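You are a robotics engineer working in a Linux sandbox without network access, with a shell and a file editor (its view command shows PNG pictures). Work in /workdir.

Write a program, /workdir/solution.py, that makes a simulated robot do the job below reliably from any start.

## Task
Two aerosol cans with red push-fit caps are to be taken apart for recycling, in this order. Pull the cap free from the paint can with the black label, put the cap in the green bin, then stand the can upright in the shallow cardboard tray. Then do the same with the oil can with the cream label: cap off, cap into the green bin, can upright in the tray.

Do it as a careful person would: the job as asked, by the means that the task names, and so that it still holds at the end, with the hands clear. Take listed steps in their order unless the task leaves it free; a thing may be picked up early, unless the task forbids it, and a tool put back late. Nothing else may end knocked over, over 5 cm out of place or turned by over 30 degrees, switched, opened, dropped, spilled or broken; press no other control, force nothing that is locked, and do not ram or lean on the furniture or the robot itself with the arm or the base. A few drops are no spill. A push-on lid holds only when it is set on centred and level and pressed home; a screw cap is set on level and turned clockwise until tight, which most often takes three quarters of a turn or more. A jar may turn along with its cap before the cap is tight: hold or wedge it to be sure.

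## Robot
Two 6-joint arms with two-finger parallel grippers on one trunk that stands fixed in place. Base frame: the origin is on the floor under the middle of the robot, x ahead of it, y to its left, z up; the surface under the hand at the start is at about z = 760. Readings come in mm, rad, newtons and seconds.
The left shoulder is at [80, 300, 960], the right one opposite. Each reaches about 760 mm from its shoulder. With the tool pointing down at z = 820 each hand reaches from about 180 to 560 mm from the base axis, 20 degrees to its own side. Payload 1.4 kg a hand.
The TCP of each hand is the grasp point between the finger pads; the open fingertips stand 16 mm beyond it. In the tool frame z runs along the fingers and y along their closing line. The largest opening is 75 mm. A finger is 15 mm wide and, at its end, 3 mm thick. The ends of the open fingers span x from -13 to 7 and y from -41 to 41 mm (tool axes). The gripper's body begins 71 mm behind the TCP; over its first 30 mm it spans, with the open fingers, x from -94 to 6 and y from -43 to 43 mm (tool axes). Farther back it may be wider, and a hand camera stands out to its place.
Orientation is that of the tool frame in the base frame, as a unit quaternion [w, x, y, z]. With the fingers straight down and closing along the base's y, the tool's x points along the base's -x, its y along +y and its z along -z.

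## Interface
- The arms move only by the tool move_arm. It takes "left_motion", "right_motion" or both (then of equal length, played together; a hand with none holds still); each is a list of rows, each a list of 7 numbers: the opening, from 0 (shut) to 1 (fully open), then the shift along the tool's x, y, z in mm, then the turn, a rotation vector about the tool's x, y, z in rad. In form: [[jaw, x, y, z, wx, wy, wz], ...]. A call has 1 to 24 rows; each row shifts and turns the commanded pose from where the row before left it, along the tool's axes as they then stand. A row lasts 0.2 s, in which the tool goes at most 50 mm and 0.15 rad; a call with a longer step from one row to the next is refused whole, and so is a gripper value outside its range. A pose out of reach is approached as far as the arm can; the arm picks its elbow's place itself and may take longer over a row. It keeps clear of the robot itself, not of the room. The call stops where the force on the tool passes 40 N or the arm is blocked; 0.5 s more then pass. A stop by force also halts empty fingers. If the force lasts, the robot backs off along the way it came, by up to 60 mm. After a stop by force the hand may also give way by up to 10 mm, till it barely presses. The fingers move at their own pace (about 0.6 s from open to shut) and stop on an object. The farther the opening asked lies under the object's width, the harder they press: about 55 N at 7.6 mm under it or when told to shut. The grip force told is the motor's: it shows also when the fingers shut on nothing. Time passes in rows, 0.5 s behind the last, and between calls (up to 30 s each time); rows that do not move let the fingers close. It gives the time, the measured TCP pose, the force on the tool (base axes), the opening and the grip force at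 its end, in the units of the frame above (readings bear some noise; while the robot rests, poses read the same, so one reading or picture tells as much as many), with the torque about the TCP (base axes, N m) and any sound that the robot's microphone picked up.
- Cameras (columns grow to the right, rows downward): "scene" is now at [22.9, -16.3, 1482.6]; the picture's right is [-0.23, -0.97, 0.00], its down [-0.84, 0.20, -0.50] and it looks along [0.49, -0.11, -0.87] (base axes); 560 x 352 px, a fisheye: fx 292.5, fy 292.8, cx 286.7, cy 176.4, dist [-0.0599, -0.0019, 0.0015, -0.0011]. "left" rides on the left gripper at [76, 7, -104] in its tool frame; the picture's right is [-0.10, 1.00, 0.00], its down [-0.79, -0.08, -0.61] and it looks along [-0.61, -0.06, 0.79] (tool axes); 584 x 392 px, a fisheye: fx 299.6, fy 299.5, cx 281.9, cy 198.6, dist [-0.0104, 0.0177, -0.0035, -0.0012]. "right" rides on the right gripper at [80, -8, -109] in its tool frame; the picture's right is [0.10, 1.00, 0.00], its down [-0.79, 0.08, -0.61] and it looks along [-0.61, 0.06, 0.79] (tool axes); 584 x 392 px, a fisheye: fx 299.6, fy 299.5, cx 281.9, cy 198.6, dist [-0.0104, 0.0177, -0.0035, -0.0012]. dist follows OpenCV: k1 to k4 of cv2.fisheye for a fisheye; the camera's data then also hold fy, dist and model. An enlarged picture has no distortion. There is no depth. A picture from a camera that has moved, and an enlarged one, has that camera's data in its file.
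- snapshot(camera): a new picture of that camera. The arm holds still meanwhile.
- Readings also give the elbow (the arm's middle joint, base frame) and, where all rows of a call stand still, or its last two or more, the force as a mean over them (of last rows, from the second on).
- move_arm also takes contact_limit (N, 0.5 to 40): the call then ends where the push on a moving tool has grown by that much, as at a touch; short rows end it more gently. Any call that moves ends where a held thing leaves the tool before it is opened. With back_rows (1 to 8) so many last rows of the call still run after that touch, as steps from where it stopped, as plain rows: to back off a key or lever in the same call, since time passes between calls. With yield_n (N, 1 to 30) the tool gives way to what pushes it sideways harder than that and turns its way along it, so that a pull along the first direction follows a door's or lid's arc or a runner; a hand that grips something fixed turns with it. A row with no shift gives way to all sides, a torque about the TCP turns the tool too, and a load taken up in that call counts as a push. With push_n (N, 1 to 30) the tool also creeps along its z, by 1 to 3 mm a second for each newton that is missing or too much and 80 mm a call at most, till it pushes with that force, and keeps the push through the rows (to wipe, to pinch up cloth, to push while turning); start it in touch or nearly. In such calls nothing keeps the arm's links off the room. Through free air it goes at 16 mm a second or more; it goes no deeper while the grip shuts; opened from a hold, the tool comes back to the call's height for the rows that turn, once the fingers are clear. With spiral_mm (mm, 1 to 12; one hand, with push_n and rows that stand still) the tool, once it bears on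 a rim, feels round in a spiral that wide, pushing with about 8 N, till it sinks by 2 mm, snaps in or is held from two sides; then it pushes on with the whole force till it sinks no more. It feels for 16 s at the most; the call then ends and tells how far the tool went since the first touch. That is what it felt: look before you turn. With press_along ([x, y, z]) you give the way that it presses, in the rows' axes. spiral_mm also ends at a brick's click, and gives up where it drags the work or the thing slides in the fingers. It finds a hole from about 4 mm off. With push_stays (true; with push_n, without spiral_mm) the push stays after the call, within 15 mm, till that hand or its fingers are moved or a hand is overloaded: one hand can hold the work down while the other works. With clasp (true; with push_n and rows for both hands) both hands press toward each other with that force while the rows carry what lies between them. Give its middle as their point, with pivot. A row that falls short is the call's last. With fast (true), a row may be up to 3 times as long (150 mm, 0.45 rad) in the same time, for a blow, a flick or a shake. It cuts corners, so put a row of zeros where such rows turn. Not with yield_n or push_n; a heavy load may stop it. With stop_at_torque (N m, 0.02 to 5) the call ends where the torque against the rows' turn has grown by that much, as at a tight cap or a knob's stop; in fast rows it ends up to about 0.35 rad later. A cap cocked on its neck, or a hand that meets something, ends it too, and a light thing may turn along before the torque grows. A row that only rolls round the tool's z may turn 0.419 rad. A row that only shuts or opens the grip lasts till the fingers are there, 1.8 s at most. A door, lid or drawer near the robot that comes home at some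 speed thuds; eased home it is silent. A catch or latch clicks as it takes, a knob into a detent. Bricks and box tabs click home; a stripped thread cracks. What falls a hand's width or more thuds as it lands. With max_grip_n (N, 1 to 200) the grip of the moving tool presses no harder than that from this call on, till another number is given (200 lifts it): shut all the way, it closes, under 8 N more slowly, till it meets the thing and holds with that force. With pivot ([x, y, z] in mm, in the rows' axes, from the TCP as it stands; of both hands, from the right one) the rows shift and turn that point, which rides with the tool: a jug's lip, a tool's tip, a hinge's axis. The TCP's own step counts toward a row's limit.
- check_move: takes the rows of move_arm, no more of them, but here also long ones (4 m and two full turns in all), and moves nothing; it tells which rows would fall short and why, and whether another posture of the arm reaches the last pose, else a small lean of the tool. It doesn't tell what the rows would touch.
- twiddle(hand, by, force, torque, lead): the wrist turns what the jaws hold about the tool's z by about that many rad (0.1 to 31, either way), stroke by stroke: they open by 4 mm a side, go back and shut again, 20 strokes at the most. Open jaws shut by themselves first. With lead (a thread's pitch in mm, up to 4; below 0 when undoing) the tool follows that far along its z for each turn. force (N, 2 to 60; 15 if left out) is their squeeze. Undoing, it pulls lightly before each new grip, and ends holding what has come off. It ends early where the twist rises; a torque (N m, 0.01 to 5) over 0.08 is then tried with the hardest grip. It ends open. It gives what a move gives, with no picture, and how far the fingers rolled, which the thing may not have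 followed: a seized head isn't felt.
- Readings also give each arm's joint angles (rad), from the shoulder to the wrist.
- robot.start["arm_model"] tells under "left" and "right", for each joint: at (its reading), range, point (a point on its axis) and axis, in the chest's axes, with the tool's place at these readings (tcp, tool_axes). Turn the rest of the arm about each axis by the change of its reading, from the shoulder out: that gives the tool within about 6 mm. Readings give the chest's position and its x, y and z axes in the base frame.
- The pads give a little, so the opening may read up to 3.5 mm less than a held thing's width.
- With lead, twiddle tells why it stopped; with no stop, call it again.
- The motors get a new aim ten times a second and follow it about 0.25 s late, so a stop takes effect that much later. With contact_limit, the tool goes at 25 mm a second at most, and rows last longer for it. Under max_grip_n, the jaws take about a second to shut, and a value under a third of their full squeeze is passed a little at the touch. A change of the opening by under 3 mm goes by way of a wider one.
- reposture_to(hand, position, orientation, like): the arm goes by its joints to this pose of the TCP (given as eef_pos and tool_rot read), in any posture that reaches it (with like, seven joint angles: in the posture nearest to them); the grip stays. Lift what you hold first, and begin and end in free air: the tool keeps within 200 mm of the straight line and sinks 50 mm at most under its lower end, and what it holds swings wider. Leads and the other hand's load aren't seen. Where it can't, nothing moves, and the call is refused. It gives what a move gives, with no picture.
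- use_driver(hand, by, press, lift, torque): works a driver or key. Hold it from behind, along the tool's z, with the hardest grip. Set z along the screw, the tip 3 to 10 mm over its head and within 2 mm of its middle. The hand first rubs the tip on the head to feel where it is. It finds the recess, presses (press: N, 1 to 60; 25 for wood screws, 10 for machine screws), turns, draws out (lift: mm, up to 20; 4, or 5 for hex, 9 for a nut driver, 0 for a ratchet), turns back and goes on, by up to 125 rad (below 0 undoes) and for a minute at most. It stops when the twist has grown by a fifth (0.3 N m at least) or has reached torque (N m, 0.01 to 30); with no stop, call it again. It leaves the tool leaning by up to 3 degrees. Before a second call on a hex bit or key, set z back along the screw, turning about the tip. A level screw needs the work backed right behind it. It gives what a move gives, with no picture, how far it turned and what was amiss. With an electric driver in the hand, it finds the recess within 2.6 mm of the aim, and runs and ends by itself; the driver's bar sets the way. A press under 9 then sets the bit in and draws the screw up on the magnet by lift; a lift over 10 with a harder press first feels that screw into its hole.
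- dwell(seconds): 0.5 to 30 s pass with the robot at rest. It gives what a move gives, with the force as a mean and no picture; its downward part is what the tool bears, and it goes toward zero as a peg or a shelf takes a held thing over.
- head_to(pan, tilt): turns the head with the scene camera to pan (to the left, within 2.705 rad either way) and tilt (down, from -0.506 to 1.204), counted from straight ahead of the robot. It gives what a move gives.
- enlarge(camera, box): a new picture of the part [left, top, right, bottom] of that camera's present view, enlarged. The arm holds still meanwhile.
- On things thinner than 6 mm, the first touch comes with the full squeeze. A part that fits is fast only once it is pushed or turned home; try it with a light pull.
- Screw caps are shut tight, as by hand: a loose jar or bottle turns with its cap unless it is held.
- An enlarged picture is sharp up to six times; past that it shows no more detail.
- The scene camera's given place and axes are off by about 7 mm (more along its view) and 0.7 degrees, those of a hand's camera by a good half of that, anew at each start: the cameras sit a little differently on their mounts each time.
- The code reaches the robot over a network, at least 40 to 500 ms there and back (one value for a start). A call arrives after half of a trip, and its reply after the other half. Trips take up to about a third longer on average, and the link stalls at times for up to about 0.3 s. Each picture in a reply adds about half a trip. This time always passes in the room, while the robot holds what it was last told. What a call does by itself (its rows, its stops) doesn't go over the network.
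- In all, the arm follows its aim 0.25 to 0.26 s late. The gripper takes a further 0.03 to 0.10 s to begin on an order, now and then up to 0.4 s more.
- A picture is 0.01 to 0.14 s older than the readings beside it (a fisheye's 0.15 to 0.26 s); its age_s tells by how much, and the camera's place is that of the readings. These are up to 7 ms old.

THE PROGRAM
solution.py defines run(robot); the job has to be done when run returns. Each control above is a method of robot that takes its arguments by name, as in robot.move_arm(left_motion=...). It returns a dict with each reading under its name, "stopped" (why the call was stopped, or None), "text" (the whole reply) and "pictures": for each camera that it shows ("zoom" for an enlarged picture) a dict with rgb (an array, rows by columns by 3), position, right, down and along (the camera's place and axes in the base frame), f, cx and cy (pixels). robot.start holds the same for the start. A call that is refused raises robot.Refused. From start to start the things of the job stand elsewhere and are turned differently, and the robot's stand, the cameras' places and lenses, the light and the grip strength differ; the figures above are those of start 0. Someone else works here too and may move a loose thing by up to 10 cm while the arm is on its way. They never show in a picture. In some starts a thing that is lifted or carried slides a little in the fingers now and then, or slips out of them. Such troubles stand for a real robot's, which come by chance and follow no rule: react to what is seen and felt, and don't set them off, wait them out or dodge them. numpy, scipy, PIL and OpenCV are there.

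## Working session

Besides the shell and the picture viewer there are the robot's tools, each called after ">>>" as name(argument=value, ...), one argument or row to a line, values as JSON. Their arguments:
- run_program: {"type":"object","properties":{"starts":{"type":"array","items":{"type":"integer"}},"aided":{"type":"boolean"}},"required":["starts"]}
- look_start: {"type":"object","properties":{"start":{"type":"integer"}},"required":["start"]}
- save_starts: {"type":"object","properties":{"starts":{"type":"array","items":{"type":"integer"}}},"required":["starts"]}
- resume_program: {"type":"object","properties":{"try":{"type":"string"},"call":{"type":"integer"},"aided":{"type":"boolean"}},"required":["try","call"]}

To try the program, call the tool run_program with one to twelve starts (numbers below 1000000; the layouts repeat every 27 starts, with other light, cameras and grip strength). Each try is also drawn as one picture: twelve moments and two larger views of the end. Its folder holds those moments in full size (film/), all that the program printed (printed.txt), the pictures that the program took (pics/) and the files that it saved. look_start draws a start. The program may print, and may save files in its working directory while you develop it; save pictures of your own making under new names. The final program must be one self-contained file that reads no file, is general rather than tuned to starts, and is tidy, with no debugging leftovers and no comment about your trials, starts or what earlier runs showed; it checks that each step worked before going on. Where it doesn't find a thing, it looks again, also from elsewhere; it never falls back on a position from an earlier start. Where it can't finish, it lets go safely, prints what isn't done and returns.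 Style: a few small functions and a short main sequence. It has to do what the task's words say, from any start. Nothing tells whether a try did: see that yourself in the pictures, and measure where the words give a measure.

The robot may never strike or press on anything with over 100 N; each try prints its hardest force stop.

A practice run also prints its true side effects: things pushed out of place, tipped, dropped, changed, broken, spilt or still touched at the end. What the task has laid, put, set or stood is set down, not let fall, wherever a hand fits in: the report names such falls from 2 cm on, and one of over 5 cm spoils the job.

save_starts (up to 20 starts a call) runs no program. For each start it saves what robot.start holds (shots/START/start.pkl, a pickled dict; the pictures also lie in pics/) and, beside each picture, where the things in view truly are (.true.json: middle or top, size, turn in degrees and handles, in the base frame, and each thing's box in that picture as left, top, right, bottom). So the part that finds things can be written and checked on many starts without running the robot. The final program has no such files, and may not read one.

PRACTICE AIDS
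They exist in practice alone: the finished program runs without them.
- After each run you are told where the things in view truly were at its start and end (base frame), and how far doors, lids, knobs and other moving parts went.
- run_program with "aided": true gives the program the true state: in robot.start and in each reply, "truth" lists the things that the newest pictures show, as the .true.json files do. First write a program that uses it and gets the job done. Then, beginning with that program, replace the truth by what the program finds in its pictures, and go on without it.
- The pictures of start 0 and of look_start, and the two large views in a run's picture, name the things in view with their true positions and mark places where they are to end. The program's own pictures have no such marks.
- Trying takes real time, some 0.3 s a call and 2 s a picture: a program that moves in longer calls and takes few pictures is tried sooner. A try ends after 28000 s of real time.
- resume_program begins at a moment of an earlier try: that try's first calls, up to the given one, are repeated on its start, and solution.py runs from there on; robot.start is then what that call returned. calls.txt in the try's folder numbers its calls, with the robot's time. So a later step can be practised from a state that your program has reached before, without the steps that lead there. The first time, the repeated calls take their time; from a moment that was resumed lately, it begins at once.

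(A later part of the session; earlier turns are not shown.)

>>> resume_program(
  try="041_start5416",
  call=56,
  aided=true,
)

```text
start 5416: the program ran to its end; ended at 613 s after 201 calls; force stops 0; side effects: none; picture: runs/043_start5416/film.png
truly, at the start (base frame, mm): spray can middle [337.0, -168.0, 849.0], turned 146.0 degrees; lid middle [337.0, -168.0, 933.0], turned 146.0 degrees; bin green top [533.0, 41.0, 764.0], turned 125.0 degrees; small cardboard tray middle [771.0, -204.0, 796.0], turned -139.0 degrees; penetrating oil can middle [779.0, 334.0, 841.0], turned 131.0 degrees; lid middle [779.0, 334.0, 913.0], turned 131.0 degrees; parts bin middle [533.0, 41.0, 822.0], turned 125.0 degrees
truly, at the end (base frame, mm): spray can middle [627.0, -194.0, 853.0], turned -36.0 degrees; lid middle [526.0, -6.0, 790.0], turned -119.0 degrees; bin green top [528.0, 39.0, 764.0], turned 125.0 degrees; small cardboard tray middle [772.0, -204.0, 796.0], turned -139.0 degrees; penetrating oil can middle [695.0, -303.0, 845.0], turned -15.0 degrees; lid middle [545.0, 67.0, 796.0], turned 29.0 degrees
the oil can slipped out of the right hand
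Both caps are in the bin and both cans stand in the tray.
```

```bash
cd /workdir/dev; ls; mkdir -p bak43; cp p?_*.py bak43/; cat mk.sh; ./mk.sh; wc -l ../solution.py; awk 'length>120{print FILENAME": "FNR}' ../solution.py; python unused.py; python -m pyflakes ../solution.py 2>/dev/null | head
```

```text
bak26
bak27
bak31
bak41
c1.py
c10.py
c11.py
c2.py
c3.py
c4.py
c5.py
c6.py
c7.py
c8.py
c9.py
dbg.py
ds.py
e1.py
e2.py
e3.py
e4.py
e5.py
ed.py
ed28.py
ed_tidy.py
f0.txt
f1.txt
f2.txt
g0.txt
g1.txt
gt.pkl
kin.py
lib0.py
m1.txt
mk.sh
mkd.sh
mkx.sh
o0.txt
o1.txt
old
out.txt
p1_head.py
p2_vision.py
p3_world.py
p4_plan.py
p5_robot.py
p6_see.py
p7_steps.py
sm.py
sub.py
t1.py
t2.py
t3.py
t_bin.py
t_fake.py
t_fake2.py
t_finger.py
t_finger2.py
t_first.py
t_lay.py
t_lying.py
t_lying2.py
t_plan.py
t_plate.py
t_sag.py
t_scene.py
t_sight.py
t_tray.py
t_tray2.py
t_tray2s.py
t_tray3.py
t_tray4.py
t_tray4s.py
t_wedge.py
t_z.py
tr.py
tray0.pkl
tray1.pkl
unused.py
v1.py
v2.py
v3.py
v4.py
v5.py
vis.py
vs.py
vw.py
vz.py
x_drop.py
x_hide.py
x_move.py
x_pull.py
x_state.py
x_state2.py
#!/bin/bash
# ./mk.sh [extra debug parts]
cd /workdir/dev; cat p[1-7]_*.py "$@" > ../solution.py; python -c "import ast;ast.parse(open('../solution.py').read())"; wc -l ../solution.py
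1513 ../solution.py
1513 ../solution.py
long fit 29
long round_outline 31
long plan_bin 26
long plan_meeting 25
long plan_route 29
long pick_up 24
unused def __init__
unused def __init__
unused name _ 129
unused name _ 1212
unused name _ 1328
unused name _ 1453
unused name _ 1492
unused name _ 1504
unused name _ 162
unused name _ 162
unused name _ 237
unused name _ 524
unused name _ 854
unused name _ 1004
unused name _ 1082
unused name _ 1177
unused name _ 1196
unused name _ 1278
unused name _ 658
unused name _ 880
unused name _ 941
150 functions
```

```bash
cd /workdir; sed -n 1,420p solution.py
```

```text
"""Pulls the caps off two aerosol cans, bins the caps and stands the cans in the tray.

One hand lifts a can by its cap, the other grips its foot, and they pull apart. The first hand
sets the cap down in the bin, takes the can back and stands it in the tray. What a hand can't
bring to its place goes to the other one by way of the table. After any trouble the robot looks
at the scene anew and carries on from what it finds.

Lengths are in mm and angles in rad, in the base frame. A pose is a 4 x 4 matrix, and most
functions also take whole stacks of poses. The pose of a can, cap or box has its origin in the
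middle of the foot and its z along the axis.
"""
from dataclasses import dataclass, replace
from functools import partial

import cv2
import numpy as np
from scipy.spatial import ConvexHull
from scipy.spatial.transform import Rotation, Slerp

TABLE = 760.0  # the height of its top
RADIUS = 33.0  # of the cans and their caps
CAN_WEIGHT, PULL = 4.0, 6.0  # newtons that an arm is braced for
rng = np.random.default_rng(0)


class Trouble(Exception):
    """A step did not work out; the scene has to be looked at anew."""


# ---------------------------------------------------------------- poses

def vec(x, y, z):
    return np.stack(np.broadcast_arrays(x, y, z), -1).astype(float)


def shift(x=0.0, y=0.0, z=0.0):
    offset = vec(x, y, z)
    pose = np.tile(np.eye(4), offset.shape[:-1] + (1, 1))
    pose[..., :3, 3] = offset
    return pose


def turn(axis, angle):
    i, j = {"x": (1, 2), "y": (2, 0), "z": (0, 1)}[axis]
    pose = np.tile(np.eye(4), np.shape(angle) + (1, 1))
    pose[..., i, i] = pose[..., j, j] = np.cos(angle)
    pose[..., j, i] = np.sin(angle)
    pose[..., i, j] = -np.sin(angle)
    return pose


def make_pose(position, axes):
    pose = shift(*np.moveaxis(position, -1, 0))
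    pose[..., :3, :3] = axes
    return pose


def tip(point, about_x, about_y):
    """A tilt about a point."""
    return shift(*point) @ turn("x", about_x) @ turn("y", about_y) @ shift(*-point)


def aim(heading, pitch):
    """A tool that points toward a heading and down by a pitch, its jaws level."""
    return turn("z", heading) @ turn("y", np.pi / 2 + pitch)


def carry(pose, points):
    """Points (n, 3) given in a frame, or in each of a stack of frames, in the base frame."""
    return points @ np.swapaxes(pose[..., :3, :3], -1, -2) + pose[..., None, :3, 3]


def inverse(pose):
    return np.linalg.inv(pose)


def norm(vectors):
    return np.sqrt((vectors * vectors).sum(-1))


def grid(*axes):
    """All combinations of the values, one flat array for each axis."""
    return [a.ravel() for a in np.meshgrid(*axes, indexing="ij")]


def best_index(values):
    return np.unravel_index(np.argmax(values), values.shape)


def search(merit, seeds, spread, rounds=5, brood=400):
    """Improves on rows of numbers in ever finer steps; returns the best merit and its row."""
    guesses = seeds
    for stage in np.linspace(0, 1, rounds):
        merits = np.concatenate([merit(part, stage) for part in np.array_split(guesses, 1 + len(guesses) // 1500)])
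        elite = guesses[np.argsort(-merits)[:int(brood * (0.12 - 0.1 * stage))]]
        first, second, third = elite[rng.integers(len(elite), size=(3, brood))]
        noise = rng.normal(size=first.shape) * rng.uniform(0.2, 1, (brood, 1)) * spread * 0.06 ** stage
        guesses = np.vstack([elite, first + noise + (second - third) * rng.uniform(0, 0.7, (brood, 1))])
    return merits.max(), elite[0]


def scatter(middle, spread, count=1500):
    return rng.normal(middle, spread, (count, len(spread)))


# ---------------------------------------------------------------- pictures

NEUTRAL = 0.25  # the score of an edge that is out of view
PRIOR = 0.005  # how strongly a fit keeps to its seeds


def project(picture, points):
    """Pixel columns and rows at which points show."""
    axes = np.stack([picture["right"], picture["down"], picture["along"]], 1)
    x, y, z = np.moveaxis(((points - picture["position"]) @ axes).astype(np.float32), -1, 0)
    off = np.sqrt(x * x + y * y) + 1e-6
    angle = np.arctan2(off, z)
    bent = np.minimum(angle, 1.3)
    scale = (angle * np.polyval([*picture["dist"][::-1], 1], bent * bent) if "dist" in picture else np.tan(bent)) / off
    return np.stack([picture["cx"] + picture["f"] * x * scale, picture["cy"] + picture["fy"] * y * scale], -1)


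def on_level(picture, mask, level):
    """The points at a height that the pixels of a mask show, as far as they are near."""
    x = (columns - picture["cx"]) / picture["f"]
    y = (rows - picture["cy"]) / picture["fy"]
    angle = off = np.hypot(x, y) + 1e-9
    for _ in range(6):
        angle = off / np.polyval([*picture["dist"][::-1], 1], angle * angle)
    rays = vec(x * np.sin(angle) / off, y * np.sin(angle) / off, np.cos(angle))
    rays = rays @ np.stack([picture["right"], picture["down"], picture["along"]])
    rays = rays[rays[:, 2] < -0.2]
    points = picture["position"] + rays * (level - picture["position"][2]) / rays[:, 2:]
    return points[norm(points[:, :2]) < 1400]


def sample(image, pixels):
    """The image's values at rows of pixels; zero outside it."""
    return cv2.remap(image, pixels.astype(np.float32), None, cv2.INTER_LINEAR)


def tint(picture, colour):
    """How much each pixel has of a colour, from 0 to 1."""
    rgb = cv2.GaussianBlur(picture["rgb"].astype(np.float32), (0, 0), 0.7)
    r, g, b = np.moveaxis(rgb, -1, 0)
    total = r + g + b + 30
    if colour == "red":
        level = (np.minimum(r - g, r - 2 * g + b) / total - 0.04) / 0.25
    elif colour == "green":
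        level = ((g - np.maximum(r, b)) / total - 0.01) / 0.12
    elif colour == "brown":
        level = (np.minimum(r - g, 1.5 * (g - b)) / total - 0.02) / 0.05
    else:
        level = 1 - np.log(total / 60) / 2.5
    return np.clip(level, 0, 1)


def patches(picture, colour, least=20):
    """Masks of the patches of a colour, the largest first."""
    mask = (tint(picture, colour) > 0.5) & (picture["hidden"] == 0)
    _, labels, stats, _ = cv2.connectedComponentsWithStats(mask.astype(np.uint8))
    areas = stats[1:, cv2.CC_STAT_AREA]
    return [labels == 1 + i for i in np.argsort(-areas) if areas[i] >= least]


def hide(picture, points, rim=2):
    """Leaves the convex shape of these points out of all later searches in a picture."""
    hull = cv2.convexHull(np.round(project(picture, points)).astype(np.int32))
    cv2.fillConvexPoly(picture["hidden"], hull, 1)
    cv2.polylines(picture["hidden"], [hull], True, 1, 2 * rim)


def without(picture, solids):
    """A copy of a picture with some blocks left out."""
    picture = dict(picture, hidden=picture["hidden"].copy())
    for solid in solids:
        hide(picture, carry(solid.pose, vec(*grid(*np.outer(solid.half, [-1, 0, 1]), [0, solid.height]))), rim=1)
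    return picture


def edge_maps(picture, colour):
    """For each pixel: the direction of any edge, the directions in which a colour and darkness
    grow, and whether it is in view."""
    image = cv2.GaussianBlur(np.log(picture["rgb"].astype(np.float32) + 20), (0, 0), 0.8)
    gy, gx = np.gradient(2 * image - 1.4 * image.mean(-1, keepdims=True), axis=(0, 1))
    strength = np.sqrt((gx * gx + gy * gy).sum(-1))
    weight = (0.6 + np.minimum(strength, 0.4)) / (strength * strength + 0.04 ** 2)
    maps = np.dstack([(gx * gx - gy * gy).sum(-1) * weight, 2 * (gx * gy).sum(-1) * weight,
                      *np.gradient(5 * tint(picture, colour))[::-1], *np.gradient(7 * tint(picture, "dark"))[::-1]])
    return maps * (1 - picture["hidden"])[..., None]


def trace(picture, outline):
    """An outline in a picture: its pixels, the inward direction at each, and its weights."""
    points, tangents, weights = outline
    pixels = project(picture, points)
    along = project(picture, points + tangents) - pixels
    return pixels, along[..., ::-1] * np.float32([1, -1]) / (norm(along)[..., None] + 1e-9), weights


def agreement(maps, in_view, pixels, normals, weights):
    """How well traced outlines lie on edges. What is out of view counts as middling."""
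    x, y = normals[..., 0], normals[..., 1]
    plain, tinted = sample(maps[0], pixels), sample(maps[1], pixels)
    scores = (weights[..., 0] * (plain[..., 0] * (x * x - y * y) + plain[..., 1] * 2 * x * y)
              + weights[..., 1] * (tinted[..., 0] * x + tinted[..., 1] * y)
              + weights[..., 2] * (tinted[..., 2] * x + tinted[..., 3] * y))
    return (scores + NEUTRAL * abs(weights).sum(-1) * (1 - sample(in_view, pixels))).mean(-1)


def fit(picture, colour, outline, place, seeds, blur):
    """Searches for the numbers from which place makes the pose whose outline fits best. The best
    seeds climb on their own, from coarse to fine. Returns a score, the pose and the numbers."""
    maps, in_view = edge_maps(picture, colour), 1 - picture["hidden"]
    mean, spread, size = seeds.mean(0), seeds.std(0), seeds.shape[1]

    def traced(rows):
        return trace(picture, outline(picture["position"], place(*rows.reshape(-1, size).T)))

    guesses = seeds[:, None]
    for stage in np.linspace(0, 1, 10):
        sigma, count = blur * (0.6 / blur) ** stage, int(64 / 16 ** stage)
        blurred = np.split(cv2.GaussianBlur(maps, (0, 0), sigma) * (np.hypot(sigma, 1.3) / 1.43).item(), [2], -1)
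        scores = agreement(blurred, in_view, *traced(guesses)).reshape(guesses.shape[:2])
        merits = scores - PRIOR * (((guesses - mean) / spread) ** 2).sum(-1)
        best = np.argsort(-merits.max(1))[:count]
        rows, scores = guesses[best, merits[best].argmax(1)], scores[best, merits[best].argmax(1)]
        # The next steps are shaped so that each moves the outline by about the blur.
        probes = rows[:, None] + np.eye(size + 1, size, -1) * spread / 100
        pixels, normals = (part.reshape(count, size + 1, -1, 2) for part in traced(probes)[:2])
        slopes = ((pixels[:, 1:] - pixels[:, :1]) * normals[:, :1]).sum(-1) * 100 / sigma
        shape = np.linalg.cholesky(inverse(slopes @ slopes.swapaxes(1, 2) * size / slopes.shape[2] + 4 * np.eye(size)))
        lengths = np.linspace(0, 1.5, int(200 / count ** 0.6))[:, None]
        steps = lengths * rng.normal(size=(count, len(lengths), size))
        guesses = rows[:, None] + steps @ shape.swapaxes(1, 2) * spread
    pixels, _, weights = traced(rows[0])
    weights, seen = abs(weights).sum(-1), sample(in_view, pixels)
    score = (scores[0] - NEUTRAL * (weights * (1 - seen)).mean()) / max((weights * seen).mean(), 0.4 * weights.mean())
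    return score, place(*rows[:1].T)[0], rows[0]


def best_fit(fits):
    return max(fits, key=lambda found: found[0])


# ---------------------------------------------------------------- outlines

FINGER_EDGE = np.array([[-43, 0, -43], [-23, 0, -11.7], [-6.2, 0, 11.7], [7, 0, 13.3],
                        [7, 2.4, 14], [7, 5, 0], [7, 7.1, -12.5], [7, 21.6, -47.2]])


def join(parts):
    """One outline from parts: points, tangents, and the weights there of any edge, of an edge
    with the colour inside, and of one that is darker inside."""
    weights = [np.stack([np.broadcast_to(weight, part[0].shape[:2]) for weight in (*part[2:], 0, 0)[:3]], -1)
               for part in parts]
    return (np.concatenate([part[0] for part in parts], 1),
            np.concatenate([np.broadcast_to(part[1], part[0].shape) for part in parts], 1),
            np.concatenate(weights, 1, dtype=np.float32))


def line(start, end, count, *weights):
    steps = (np.arange(count)[:, None] + 0.5) / count
    run = (end - start)[:, None]
    return start[:, None] + steps * run, run / norm(run)[..., None], *weights


def finger_outline(_eye, tools):
    """The open fingers, as their hand's camera sees them."""
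    parts = []
    for side in (1, -1):
        corners = carry(tools, ((FINGER_EDGE + [0, 37.5, 0]) * [1, side, 1])[::side])
        parts += [line(corners[:, i], corners[:, i + 1], count, 1.0, 0, -0.7)
                  for i, count in enumerate((12, 10, 6, 3, 6, 6, 12)[::side])]
    return join(parts)


def box_outline(eye, poses, size, front, green):
    """An open box, whose wall at +x is front high: its rim, its walls' lower edges, its corners.
    It is green, or else its walls are darker than its floor and the table."""
    corners = np.array([[1, -1, 1], [1, 1, 1], [-1, 1, 1], [-1, -1, 1]]) * size * [0.5, 0.5, 1]
    rim = carry(poses, corners - np.sign(corners) * [2, 2, 0])
    low = carry(poses, np.minimum(corners - np.sign(corners) * [2, 2, 0], [np.inf, np.inf, front]))
    foot = carry(poses, corners * [1, 1, 0] - np.sign(corners) * [3, 3, 0])
    outer = np.cross(np.roll(rim, -1, 1) - rim, eye - rim)[..., 2:] < 0
    parts, dark = [], 0.0 if green else 0.5
    for i, top in enumerate((low, rim, rim, rim)):
        j, near, side = (i + 1) % 4, outer[:, i], 1.0 * outer[:, i] - outer[:, i - 1]
        inward = np.where(near, -dark, dark)
        parts += [line(top[:, i], top[:, j], 16, 1.0, green * ~near, inward),
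                  line(foot[:, i], foot[:, j], 12, np.where(near | (not green), 0.7, 0), green * near, -inward),
                  line(rim[:, i], foot[:, i], 6, 0.3 + 0.5 * abs(side), green * side, dark * side)]
    return join(parts)


def round_outline(eye, poses, sides, rings):
    """A body of revolution. Sides are (radius, height, radius, height, points, red, dark); rings
    are (radius, height, kind, points, red, dark), of the kinds "top", "foot", "band" and "cup"."""
    axis, foot = poses[:, :3, 2], poses[:, :3, 3]
    above = ((eye - foot) * axis).sum(-1)
    front = eye - foot - above[:, None] * axis
    distance = norm(front) + 1e-6
    front, across = front / distance[:, None], np.cross(axis, front) / distance[:, None]
    graze = np.arccos(np.minimum(RADIUS / distance, 1))[:, None]

    def spoke(angle):
        return np.cos(angle)[..., None] * front[:, None] + np.sin(angle)[..., None] * across[:, None]

    def at(radius, height, angle):
        return (foot + height * axis)[:, None] + radius * spoke(angle)

    parts = []
    for r0, h0, r1, h1, count, *tints in sides:
        cosine = ((r0 - (above - h0) * (r0 - r1) / (h1 - h0)) / distance)[:, None]
        angle, weights = np.arccos(np.clip(cosine, -1, 1)), [weight * (abs(cosine) < 1) for weight in (1, *tints)]
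        parts += [line(at(r0, h0, angle)[:, 0], at(r1, h1, angle)[:, 0], count, *weights),
                  line(at(r1, h1, -angle)[:, 0], at(r0, h0, -angle)[:, 0], count, *weights)]
    for radius, height, kind, count, *tints in rings:
        higher = (above > height)[:, None]
        far = {"top": higher, "foot": ~higher}.get(kind, np.zeros_like(higher))
        span = np.pi if kind == "cup" else 0.9 * np.where(far, np.pi - graze, graze)
        angle = np.pi * far + span * np.linspace(-1, 1, count)
        sense = np.where(far != (kind == "top"), -1, 1)[..., None]
        parts.append((at(radius, height, angle), sense * spoke(angle + np.pi / 2),
                      1.0 * higher if kind == "cup" else 1.0, *tints))
    return join(parts)


# ---------------------------------------------------------------- the things

DOME = [(32.5, 1), (29, 8), (24, 14), (17, 19), (7.5, 19), (7.5, 32)]  # radius, height over the rim


def standing(x, y, yaw=0.0):
    return shift(x, y, TABLE) @ turn("z", yaw)


@dataclass
class Solid:
    """A block with rounded corners on the foot of its pose."""
    pose: np.ndarray
    half: tuple
    radius: float
    height: float

    def gap(self, points):
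        x, y, z = np.tensordot(self.pose[:3, :3], points - self.pose[:3, 3], (0, -1)).astype(np.float32)
        side = outside(abs(x) - self.half[0], abs(y) - self.half[1]) - self.radius
        return outside(side, abs(z - self.height / 2) - self.height / 2)


def outside(first, second):
    """The signed distance from a corner, given those from its two faces."""
    return np.sqrt(np.maximum(first, 0) ** 2 + np.maximum(second, 0) ** 2) + np.minimum(np.maximum(first, second), 0)


@dataclass
class Balls:
    centres: np.ndarray
    radii: np.ndarray

    def gap(self, points):
        squares = ((points * points).sum(-1)[..., None] + (self.centres ** 2).sum(-1)[..., None, :]
                   - 2 * points @ np.swapaxes(self.centres, -1, -2))
        return (np.sqrt(abs(squares)) - self.radii).min(-1)


@dataclass(eq=False)
class Box:
    """The bin or the tray. Front is the height of one end wall."""
    name: str
    size: tuple
    front: float
    floor: float
    green: bool
    pose: np.ndarray = None

    def solids(self, hollow):
        x, y, height = self.size[0] / 2, self.size[1] / 2, self.size[2]
        if not hollow:
            return [Solid(self.pose, (x, y), 0, height)]
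        return [wall for side in (1, -1) for wall in (Solid(self.pose @ shift(x=side * (x - 3)), (3, y), 0, height),
                                                      Solid(self.pose @ shift(y=side * (y - 3)), (x, 3), 0, height))]

    def depth(self, points):
        """How far inside its walls points lie."""
        local = (points - self.pose[:3, 3]) @ self.pose[:3, :3]
        return (np.array(self.size[:2]) / 2 - 6 - abs(local[..., :2])).min(-1)

    def outline(self, eye, poses):
        return box_outline(eye, poses, self.size, self.front, self.green)


@dataclass(eq=False)
class Thing:
    """A can ("capped" or "bare") or a loose "cap". Rim is the height of its straight wall, and
    banded says that it is red just under the rim."""
    name: str
    kind: str
    rim: float
    height: float
    banded: bool
    pose: np.ndarray = None
    done: bool = False

    def solid(self):
        return Solid(self.pose, (0, 0), RADIUS, self.height)

    def middle(self):
        return self.pose[:3, 3] + self.pose[:3, 2] * self.height / 2

    def upright(self):
        return self.pose[2, 2] > 0.9

    def lose_cap(self, cap):
        cap.pose = self.pose @ shift(z=self.height - cap.height)
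        self.kind, self.height = "bare", self.rim + 32

    def lying(self, x, y, yaw):
```

```bash
cd /workdir; sed -n 420,880p solution.py
```

```text
    def lying(self, x, y, yaw):
        """Its pose when it lies on the table, its top toward the yaw and its x down."""
        return standing(x, y, yaw) @ shift(-self.rim / 2, 0, RADIUS + 2) @ turn("y", np.pi / 2)

    def hull(self):
        """Points on its surface, in its own frame."""
        angle, level = grid(np.arange(8) * np.pi / 4, np.linspace(0, self.height, 2 + int(self.height / 60)))
        return vec(RADIUS * np.cos(angle), RADIUS * np.sin(angle), level)

    def outline(self, eye, poses):
        rim, top = self.rim, self.height
        if self.kind == "cap":
            return round_outline(eye, poses, [(33, 0, 32, top - 3, 10, 1)],
                                 [(33, 0, "foot", 12, 1), (31, top - 1, "top", 14, 1)])
        low, high = 1 - self.banded, 1 * self.banded
        sides = [(33, 4, 33, 17, 5, low, high), (33, 17, 33, rim - 14, 12), (33, rim - 14, 33, rim, 4, high)]
        rings = [(32, 0, "foot", 12), (33, 4, "band", 10, low, high), (33, 17, "band", 8, -low, -high)]
        if self.kind == "capped":
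            sides += [(33, rim, 32, top - 3, 8, 1)]
            rings += [(33, rim, "band", 10, low), (31, top - 1, "top", 12, 1)]
        else:
            sides += [(r0, rim + h0, r1, rim + h1, 3) for (r0, h0), (r1, h1) in zip(DOME, DOME[1:]) if h1 > h0]
            rings += [(33, rim, "band", 12, -high), (16, rim + 20, "cup", 8), (7.5, top, "top", 4)]
        return round_outline(eye, poses, sides, rings)


# ---------------------------------------------------------------- the arms
# A posture is (yaw, reach, height, pitch, swing, roll): where the last joint lies round the
# arm's first axis, and how the hand is turned there.

SIDE = {"left": 1, "right": -1}
MOUNT = {hand: shift(60, 300 * side, 960) for hand, side in SIDE.items()}
TRUNK = [Solid(shift(40, 0, 860), (120, 420), 0, 35), Solid(shift(-45, 0, 890), (0, 0), 50, 700),
         *[Solid(mount @ shift(z=-70), (0, 0), 50, 110) for mount in MOUNT.values()]]
SHOULDER, UPPER_ARM, FOREARM, CRANK, WRIST = 20.0, 264.0, 252.3, 0.24, 73.8
HAND = shift(44, 0, 166.6)
STIFFNESS = (10e3, 80e3, 80e3)  # N mm a rad: wrist, elbow, shoulder
JOINTS_LOW = np.array([-2.5, -1.48, 0.30, -1.50, -1.48, -2.0])
JOINTS_HIGH = np.array([2.5, 2.0, 2.98, 1.50, 1.48, 2.0])
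FINGER = np.array([  # balls: x, z, the finger's thickness there, radius
    [0, 9, 4, 7], [-1, -8, 7, 8], [-15, -8, 7, 8], [-2, -25, 13, 9], [-17, -25, 13, 9], [-32, -25, 12, 9],
    [-6, -42, 22, 13], [-28, -42, 22, 13], [-50, -42, 22, 13],
    *[[x, -57, 28, 14] for x in (-7, -27, -47, -66, -85)]], float)
PALM = np.array([  # balls: x, y, z, radius
    *[[x, y, -76, 12] for x in (-85, -58, -32, -6) for y in (-33, 0, 33)],
    [-44, 0, -105, 32], [-44, 0, -135, 32], [-44, 0, -166, 36],
    [10, 0, -118, 11], [35, 0, -118, 11], [60, 0, -118, 12], [87, 0, -116, 22]], float)


def posture_of(hand, tool):
    last = inverse(MOUNT[hand]) @ tool @ inverse(HAND)
    x, y, height = np.moveaxis(last[..., :3, 3], -1, 0)
    yaw = np.arctan2(y, x)
    axes = turn("z", -yaw) @ last
    pitch = np.arctan2(axes[..., 0, 2], axes[..., 2, 2]) % (2 * np.pi)
    swing = np.arcsin(np.clip(axes[..., 1, 2], -1, 1))
    roll = np.arctan2(axes[..., 1, 0], axes[..., 1, 1])
    return np.stack([yaw, np.hypot(x, y), height, pitch, swing, roll], -1)


def tool_at(hand, posture):
    yaw, reach, height, pitch, swing, roll = np.moveaxis(posture, -1, 0)
    return (MOUNT[hand] @ turn("z", yaw) @ shift(reach, 0, height) @ turn("y", pitch)
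            @ turn("x", -swing) @ turn("z", roll) @ HAND)


def joints_at(posture):
    """The joint angles, and the distance from the shoulder to the wrist."""
    yaw, reach, height, pitch, swing, roll = np.moveaxis(posture, -1, 0)
    out, up = reach - SHOULDER - WRIST * np.sin(pitch), height - WRIST * np.cos(pitch)
    cosine = (out ** 2 + up ** 2 - UPPER_ARM ** 2 - FOREARM ** 2) / (2 * UPPER_ARM * FOREARM)
    bend = np.arccos(np.clip(cosine, -1, 1))
    lift = np.arctan2(out, up) - np.arctan2(FOREARM * np.sin(bend), UPPER_ARM + FOREARM * np.cos(bend))
    return np.stack([yaw, lift, bend + CRANK, pitch - lift - bend - CRANK, swing, roll], -1), np.hypot(out, up)


def slack(posture):
    """How far the arm is from its limits: 1 is ample, and below zero it can't go."""
    joints, stretch = joints_at(posture)
    angles = np.minimum(joints - JOINTS_LOW, JOINTS_HIGH - joints).min(-1)
    return np.minimum(angles / 0.2, (UPPER_ARM + FOREARM - 5 - stretch) / 40)


def pivots(hand, posture):
    """The frames of the wrist, the elbow and the shoulder, whose joints turn about y."""
    yaw, reach, height, pitch = np.moveaxis(posture, -1, 0)[:4]
    plane = MOUNT[hand] @ turn("z", yaw)
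    shoulder = plane @ shift(SHOULDER) @ turn("y", joints_at(posture)[0][..., 1])
    return plane @ shift(reach, 0, height) @ turn("y", pitch) @ shift(z=-WRIST), shoulder @ shift(z=UPPER_ARM), shoulder


def braced(hand, tools, weight):
    """The poses to command so that the soft joints hold the tool at these under a weight."""
    for joint, stiffness in zip(pivots(hand, posture_of(hand, tools)), STIFFNESS):
        lever = np.cross(joint[..., :3, 1], tools[..., :3, 3] - joint[..., :3, 3])[..., 2]
        tools = joint @ turn("y", weight * lever / stiffness) @ inverse(joint) @ tools
    return tools


def arm_balls(hand, posture, opening=75):
    """Balls that cover the hand, the wrist and the forearm."""
    x, z, thickness, radius = FINGER.T
    y = opening / 2 + thickness - radius
    local = np.vstack([vec(x, y, z), vec(x, -y, z), PALM[:, :3]])
    wrist, elbow, _ = pivots(hand, posture)
    forearm = wrist[..., None, :3, 3] + np.linspace(0, 1, 5)[:, None] * (elbow - wrist)[..., None, :3, 3]
    motor = carry(wrist, vec([-55], 0, WRIST - 5))
    return Balls(np.concatenate([carry(tool_at(hand, posture), local), motor, forearm], -2),
                 np.concatenate([radius, radius, PALM[:, 3], [42, 42], [45] * 4]))


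def clearance(hand, posture, solids, load=None):
    """The least gap between the arm, with the points of its load, and the table or a solid."""
    balls = arm_balls(hand, posture, 75 if load is None else 65)
    points, radii = balls.centres, balls.radii
    fingers = 10 * (radii < 10)
    gap = (points[..., 2] - TABLE - radii + fingers).min(-1)
    if load is not None:
        points = np.concatenate([points, carry(tool_at(hand, posture), load)], -2)
        radii = np.concatenate([radii, np.zeros(len(load))])
    for solid in [*TRUNK, *solids]:
        gap = np.minimum(gap, (solid.gap(points) - radii).min(-1))
    return gap


def ease(hand, tools, moves, solids, load=None, tight=10.0, ample=35.0, hopeless=-0.7):
    """How easy tool poses are for an arm, also after each of the moves (up, back) from there.
    1 is easy; at zero or below they are out of reach or too tight."""
    result = np.ones(tools.shape[:-2])
    postures = [posture_of(hand, shift(z=up) @ tools @ shift(z=-back)) for up, back in [(0, 0), *moves]]
    for posture in postures:
        result = np.minimum(result, np.minimum(slack(posture), 1 - 0.1 * posture[..., 4] ** 2))
    for posture in postures:
        good = result > hopeless
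        gaps = clearance(hand, posture[good], solids, load)
        result[good] = np.minimum(result[good], (gaps - tight) / (ample - tight))
    return result


# ---------------------------------------------------------------- planning

HEADINGS = turn("z", np.radians(np.arange(0, 360, 8)))
STAND_OFF = 105.0  # how far from its grip a hand begins to come up to a thing
FOOT_GRIP = shift(x=4, z=29) @ aim(0, 0)
OVER_BIN, OVER_TRAY, OVER_TABLE = 145.0, 100.0, 50.0


def grip_at(height, pitch, roll=0.0):
    """A tool pose in a thing's frame, at a height on its axis; pitch is in degrees."""
    return shift(z=height) @ aim(0, np.radians(pitch)) @ turn("z", roll) @ shift(z=4)


def grips(thing):
    """Ways to grip a thing, the best first: tool poses in its frame, for a heading of zero."""
    if thing.kind == "cap":
        return grip_at(thing.height / 2, np.arange(-180, 180, 15))
    if not thing.upright():
        across = grip_at(*grid(thing.rim * np.array([0.6, 0.4, 0.8, 0.25]), np.arange(-45, 46, 9), [0, np.pi]))
        across = across @ shift(z=-7)
        palm_gaps = thing.solid().gap(carry(thing.pose @ across, PALM[:, :3])) - PALM[:, 3]
        return np.array([grip_at(thing.rim - 32, 15), *across[palm_gaps.min(-1) > 0]])
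    if thing.kind == "bare":
        return grip_at(min(thing.rim - 20, 118), [35, 45, 25, 15])
    return grip_at(thing.height - 21, [40, 50, 30, 60, 20, 10, 0])


def reach(arm, poses, ways, solids, rise=OVER_TABLE):
    """Tool poses for each pose of a thing, way to grip it and heading, and the ease of each."""
    tools = poses[..., None, None, :, :] @ HEADINGS @ ways[:, None]
    moves = [(0, STAND_OFF / 2), (0, STAND_OFF), (rise / 2, 0), (rise, 0)]
    liking = 1 - 0.1 * np.arange(len(ways)) / len(ways)
    level = np.maximum(1 - 2 * abs(tools[..., 2, 1]), 0)  # of slanting jaws, one would scrape the table
    return tools, ease(arm.hand, tools, moves, solids, hopeless=0) * liking[:, None] * level


def plan_stand(arm, points, ways, solids, rise):
    """For each point and way to grip, the best tool pose that stands a thing there, and its ease."""
    room = (np.min([solid.gap(points) for solid in solids], 0) - RADIUS - 8) / 50
    tools, eases = reach(arm, shift(*points.T), ways, solids, rise)
    tools = np.take_along_axis(tools, eases.argmax(2)[..., None, None, None], 2)[:, :, 0]
    return tools, np.minimum(eases.max(2), room[:, None])


def plan_tray(cell, arm, can, ways):
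    """For each way to grip a can, the best tool pose that stands it in the tray, and its ease."""
    x, y = grid(*[np.linspace(-140, 140, 15)] * 2)
    points = carry(cell.tray.pose, vec(x, y, cell.tray.floor))
    points = points[norm(points - MOUNT[arm.hand][:3, 3]) < 820]
    if not len(points):
        return ways, np.zeros(len(ways))
    tools, eases = plan_stand(arm, points, ways, cell.solids(can, cell.tray), OVER_TRAY)
    away = norm(points - MOUNT[cell.other(arm).hand][:3, 3])
    best = (np.minimum(eases, 0.8) + (eases > 0.4) * away[:, None] / 1500).argmax(0)
    return tools[best, range(len(ways))], eases[best, range(len(ways))]


def plan_relay(cell, arm, taker):
    """A tool pose that stands the arm's load on the table where the taker can pick it up. A cap
    may be set down on its edge, for the hand to clear the table. A fallen can that can't be stood
    up as it is gripped is laid down so that it can be gripped better."""
    thing, solids, way = arm.load, cell.solids(arm.load), arm.grip
    if thing.kind == "cap":
        way = aim(0, np.clip(np.arctan2(-way[2, 2], way[0, 2]), 0.8, 1.2))
        way = shift(z=-carry(way, arm.load_points())[:, 2].min()) @ way
    x, y = grid(np.arange(200, 760, 25), np.arange(-500, 501, 25))
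    points = vec(x, y, TABLE)
    points = points[(cell.table_depth(points) > 70) & (cell.bin.depth(points) < 0) & (cell.tray.depth(points) < 0)]
    points = points[np.min([solid.gap(points) for solid in solids], 0) > RADIUS + 10]
    tools, eases = plan_stand(arm, points, way[None], solids, OVER_TABLE)
    points, tools, eases = points[eases[:, 0] > 0], tools[eases > 0], eases[eases > 0]
    if not len(points) and thing.kind != "cap" and not thing.upright():
        return plan_lay(cell, arm)
    if not len(points):
        raise Trouble(f"no free place on the table for the {thing.name}")
    picks = plan_stand(taker, points, grips(replace(thing, pose=np.eye(4))), solids, OVER_TABLE)[1].max(1)
    both = np.minimum(eases, picks)
    stretch = np.max([norm(points - mount[:3, 3]) for mount in MOUNT.values()], 0)
    merits = np.minimum(both, 0.7) + (both > 0) - (stretch + norm(points - arm.tool[:3, 3]) / 2) / 1000
    return tools[merits.argmax()]


def plan_lay(cell, arm):
    """A tool pose that lays the arm's can down where a hand can grip it in the best way."""
    can, solids, moves = arm.load, cell.solids(arm.load), [(0, STAND_OFF), (OVER_TABLE, 0)]
    poses = can.lying(*grid(np.arange(220, 640, 30), np.arange(-510, 511, 30), np.arange(24) * np.pi / 12))
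    lays = ease(arm.hand, poses @ arm.grip, moves, solids, arm.load_points(), hopeless=0)
    lays = np.minimum(lays, (cell.table_depth(carry(poses, can.hull())).min(-1) - 30) / 80)
    poses, lays = poses[lays > 0], lays[lays > 0]
    if not len(poses):
        raise Trouble(f"no free place on the table for the {can.name}")
    both = np.minimum(lays, np.max([ease(hand, poses @ grips(can)[0], moves, solids, hopeless=0) for hand in SIDE], 0))
    merits = np.minimum(both, 0.7) + (both > 0) - norm(poses[:, :3, 3] - can.pose[:3, 3]) / 2000
    return poses[merits.argmax()] @ arm.grip


def plan_bin(cell, arm, cap, grip, give=0):
    """A tool pose that puts a cap so gripped on the bin's floor, and its ease. The first cap goes
    toward one end, to leave room for the second, which may have to push it aside by some give."""
    binned = [each for _, each in cell.jobs if each.done]
    solids = cell.solids(cap, cell.bin, *binned) + [replace(each.solid(), radius=RADIUS - give) for each in binned]
    load, moves = carry(inverse(grip), cap.hull()), [(OVER_BIN * share, 0) for share in (0.3, 0.6, 1)]

    def place(x, y, lean_x, lean_y, heading):
        tools = cell.bin.pose @ shift(x, y) @ turn("x", lean_x) @ turn("y", lean_y) @ aim(heading, np.pi / 2)
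        return shift(z=cell.bin.pose[2, 3] + cell.bin.floor - carry(tools, load)[..., 2].min(-1)) @ tools

    def easy(tools):
        inside = cell.bin.depth(carry(tools, load)).min(-1)
        return np.minimum(ease(arm.hand, tools, moves, solids, load, tight=2, ample=18), inside / 18)

    def merit(guesses, _stage):
        tools = place(*guesses.T)
        value, slant = easy(tools), np.maximum(abs(tools[:, 2, 1]) - 0.45, 0)  # slanting jaws may catch the cap
        return value + (value > 0) * (1 - 1.5 * slant + (not binned) * np.minimum(abs(guesses[:, 0]), 55) / 120)

    seeds = np.random.default_rng(0).uniform([-65, -30, -0.5, -0.6, 1.3], [65, 30, 0.5, 0.6, 1.85], (6000, 5))
    seeds[::2, 4] *= -1
    tool = place(*search(merit, seeds, [12, 8, 0.12, 0.12, 0.08], rounds=7)[1][:, None])
    if binned and easy(tool)[0] < 0.1 and give < 20:
        return plan_bin(cell, arm, cap, grip, give + 10)
    return tool[0], easy(tool)[0]


def peril(cell, points):
    """How bad it would be to lose a thing at these points: high up, off the table or over the bin."""
    return (np.maximum(points[..., 2] - TABLE, 0) / 600 + np.clip((90 - cell.table_depth(points)) / 200, 0, 1)
            + 0.2 * np.clip(cell.bin.depth(points) / 70 + 1, 0, 1))


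def plan_meeting(cell, carrier, can, grip, way):
    """Where a hand should hold a can so gripped for the other to grip it in a way: the merit of
    that place, below zero if there is none, and the tool poses of both."""
    taker, solids, load = cell.other(carrier), cell.solids(can), carry(inverse(grip), can.hull())
    parting = (0, STAND_OFF) if grip is FOOT_GRIP else (90, 0)

    def place(x, y, z, heading, skew, lean):
        poses = shift(x, y, z) @ turn("z", heading) @ turn("y", 0.25 * np.tanh(lean))
        return poses @ grip, poses @ turn("z", np.pi + skew) @ way

    def merit(guesses, _stage):
        held, taken = place(*guesses.T)
        value = np.minimum(ease(carrier.hand, held, [(-35, 0), parting], solids, load, ample=45),
                           ease(taker.hand, taken, [(-35, 0), (0, STAND_OFF), (0, -60)], solids, ample=45))
        good = value > -0.7
        first = arm_balls(carrier.hand, posture_of(carrier.hand, held[good]))
        second = arm_balls(taker.hand, posture_of(taker.hand, taken[good]))
        value[good] = np.minimum(value[good], (first.gap(second.centres) - second.radii).min(-1) / 22)
        cost = peril(cell, guesses[:, :3]) + norm(guesses[:, :3] - can.pose[:3, 3]) / 2000 + 0.15 * guesses[:, 5] ** 2
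        return np.where(value > 0, 3 + np.minimum(value, 0.8) - cost, value)

    seeds = rng.uniform([220, -300, 800, 0.3, -0.9, -1], [650, 300, 1020, 2.3, 0.9, 0.5], (8000, 6))
    seeds[:, 3] *= -SIDE[carrier.hand]
    value, numbers = search(merit, seeds, [40, 40, 20, 0.15, 0.15, 0.3], rounds=7)
    return (value, *place(*numbers))


def plan_aside(cell, arm, busy, near):
    """A tool pose near another at which an arm keeps its load upright and well clear of busy solids."""
    solids, load = cell.solids(arm.load), arm.load_points()

    def place(x, y, z, heading):
        return shift(x, y, z) @ turn("z", heading) @ arm.grip

    def merit(guesses, _stage):
        tools = place(*guesses.T)
        value = np.minimum(ease(arm.hand, tools, [], solids, load), ease(arm.hand, tools, [], busy, load, 30, 70))
        cost = peril(cell, guesses[:, :3]) + norm(tools[:, :3, 3] - near[:3, 3]) / 1000
        return np.where(value > 0, 4 + np.minimum(value, 0.8) - cost, value)

    seeds = rng.uniform([200, -100, 800, -1.6], [700, 650, 1050, 0.8], (3000, 4))
    value, numbers = search(merit, seeds * [1, SIDE[arm.hand], 1, SIDE[arm.hand]], [40, 40, 20, 0.15])
    if value <= 0:
        raise Trouble(f"no room for the {arm.hand} arm to wait")
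    return place(*numbers)


def plan_route(cell, arm, goal):
    """Tool poses along a short, clear way to a goal."""
    start, end = posture_of(arm.hand, arm.tool), posture_of(arm.hand, goal)
    solids, load = [*cell.solids(arm.load), *cell.other(arm).solids()], arm.load_points()
    spread = np.tile([0.4, 150, 150, 0.4, 0.3, 0.1], 2)

    def path(bends, count):
        t = np.linspace(0, 1, count)[:, None]
        return start + t * (end - start) + 3 * t * (1 - t) * ((1 - t) * bends[..., None, :6] + t * bends[..., None, 6:])

    def merit(bends, _stage):
        postures = path(bends, 30)
        tools = tool_at(arm.hand, postures)
        gaps = clearance(arm.hand, postures, solids, load)
        cost = (norm(np.diff(tools[..., :3, 3], axis=1)).sum(1) / 1000 + 0.02 * ((bends / spread) ** 2).sum(1)
                + (np.maximum(55 - gaps, 0) ** 2).mean(1) / 500 + np.maximum(25 - gaps, 0).max(1) / 10
                + 5 * np.maximum(0.25 - slack(postures), 0).max(1))
        if arm.load:
            cost += peril(cell, tools[..., :3, 3]).mean(1)
        return -cost

    for daring in (1, 2, 3):
        seeds = scatter(np.tile([0, -30, 100, 0, 0, 0], 2), spread, 200 * daring)
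        seeds *= rng.uniform(0, daring, (len(seeds), 1))
        postures = path(search(merit, seeds, spread / 2, rounds=4 + daring, brood=80 * daring)[1], 60)
        gaps = clearance(arm.hand, postures, solids, load)
        if gaps.min() > min(28 - 7 * daring, gaps[0] - 4, gaps[-1] - 4):
            return tool_at(arm.hand, postures)
    raise Trouble(f"no clear way for the {arm.hand} arm")


# ---------------------------------------------------------------- the robot

class Arm:
    """One arm: its readings, its commanded pose, and its load with the tool's pose on it."""

    def __init__(self, cell, hand):
        self.cell, self.hand = cell, hand
        self.jaw, self.load, self.grip = 1.0, None, None
        self.lens_shift, self.lens_score = np.zeros(3), 0.0
        self.read(cell.robot.start)
        self.command = self.tool

    def read(self, reply):
        axes = Rotation.from_quat(np.roll(reply[f"{self.hand}_tool_rot"], -1)).as_matrix()
        self.tool = make_pose(np.array(reply[f"{self.hand}_eef_pos"]), axes)
        self.opening = reply[f"{self.hand}_opening"]
        if self.load:
            self.load.pose = self.tool @ inverse(self.grip)

    def load_points(self):
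        return carry(inverse(self.grip), self.load.hull()) if self.load else None

    def solids(self):
        return [arm_balls(self.hand, posture_of(self.hand, self.tool))] + ([self.load.solid()] if self.load else [])

    def holds_foot(self):
        return self.grip is FOOT_GRIP

    def weight(self):
        return CAN_WEIGHT if self.load and self.load.kind != "cap" else 0.0

    def too_light(self):
        """Whether the hand droops clearly less under its command than a can would make it."""
        axis = pivots(self.hand, posture_of(self.hand, self.tool))[0][:3, 1]
        commands = np.array([self.command, braced(self.hand, self.tool, CAN_WEIGHT)])
        droop, due = Rotation.from_matrix((self.tool @ inverse(commands))[:, :3, :3]).as_rotvec() @ axis
        return droop < min(0.4 * due, due - 0.04)

    def keep_cap(self, cap):
        """Notes that of the can that it held by the cap the hand now has the cap alone."""
        can = self.load
        self.load, self.grip = cap, shift(z=cap.height - can.height) @ self.grip
        can.lose_cap(cap)

    def send(self, steps):
        """Runs steps of the commanded pose as the rows of one call."""
        rows = np.c_[np.full(len(steps), self.jaw), steps[:, :3, 3], Rotation.from_matrix(steps[:, :3, :3]).as_rotvec()]
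        for step in steps:
            self.command = self.command @ step
        reply = self.cell.call("move_arm", **{f"{self.hand}_motion": rows.tolist()})
        if reply["stopped"] or "out of reach" in reply["text"]:
            self.command = braced(self.hand, self.tool, self.weight() / 2)
        if reply["stopped"]:
            raise Trouble(f"the {self.hand} arm stopped: {reply['stopped']}")

    def steer(self, commands, pace=30.0):
        """Takes the commanded pose through poses, starting and ending gently; pace is mm a row."""
        poses = np.array([self.command, *commands])
        turns = Rotation.from_matrix(poses[:, :3, :3])
        angles = (turns[:-1].inv() * turns[1:]).magnitude()
        rows = np.maximum(norm(np.diff(poses[:, :3, 3], axis=0)), 330 * angles) / pace
        marks = np.r_[0, np.cumsum(rows + 1e-6)]
        calls = int(marks[-1] / 14) + 1
        share = np.r_[np.linspace(0, 1, int(1.5 * marks[-1] / calls) + 3), 1, 1]
        for call in range(calls):
            at = np.minimum((call + share * share * (3 - 2 * share)) / calls, 1) * marks[-1]
            positions = np.stack([np.interp(at, marks, poses[:, i, 3]) for i in range(3)], -1)
            path = make_pose(positions, Slerp(marks, turns)(at).as_matrix())
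            self.send(inverse(path[:-1]) @ path[1:])

    def glide(self, tools, pace=30.0):
        """Takes the tool through poses, allowing for the weight of its load."""
        self.steer(braced(self.hand, np.array(tools), self.weight()), pace)

    def travel(self, goal):
        """Takes the tool to a pose by a clear way."""
        if not self.load and norm((self.command - self.tool)[:3, 3]) > 14:
            self.command = self.tool  # an empty hand is where it is commanded to be
        self.glide(plan_route(self.cell, self, goal)[1:], 34.0 if self.load else 46.0)

    def nudge(self, goal):
        """Takes the tool straight to a pose, with the command as far off it as it now has to be."""
        self.steer([make_pose(goal[:3, 3] + self.command[:3, 3] - self.tool[:3, 3],
                              self.command[:3, :3] @ self.tool[:3, :3].T @ goal[:3, :3])], 15.0)

    def settle(self, goal, within=(3, 1.2, 3)):
        """Nudges the tool till it is at a pose, within so much along its axes."""
        for _ in range(4):
            self.nudge(goal)
            if np.all(abs(inverse(goal) @ self.tool)[:3, 3] < within):
                return
            if not self.load and norm((self.command - self.tool)[:3, 3]) > 23:
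                self.command = self.tool
                raise Trouble(f"the {self.hand} hand is held up by something")

    def take(self, thing, grip):
        """Shuts the fingers on a thing and checks the grip by its width."""
        self.jaw = 0.0
        self.send(shift(z=[0]))
        if self.opening < (42 if thing.kind == "cap" else 62):
            self.let_go()
            raise Trouble(f"the {self.hand} hand missed the {thing.name}")
        self.load, self.grip = thing, grip
        thing.pose = self.tool @ inverse(grip)

    def let_go(self):
        self.jaw, self.load, self.grip = 1.0, None, None
        self.send(shift(z=[0]))

    def look(self):
        """A picture of the hand's camera, placed by the fingers in it, with the hand left out."""
        picture = self.cell.snapshot(self.hand)
        if self.jaw == 1 and self.lens_score < 0.7:
            score, _, numbers = fit(picture, "dark", finger_outline, lambda x, y, z: self.tool @ shift(-x, -y, -z),
```

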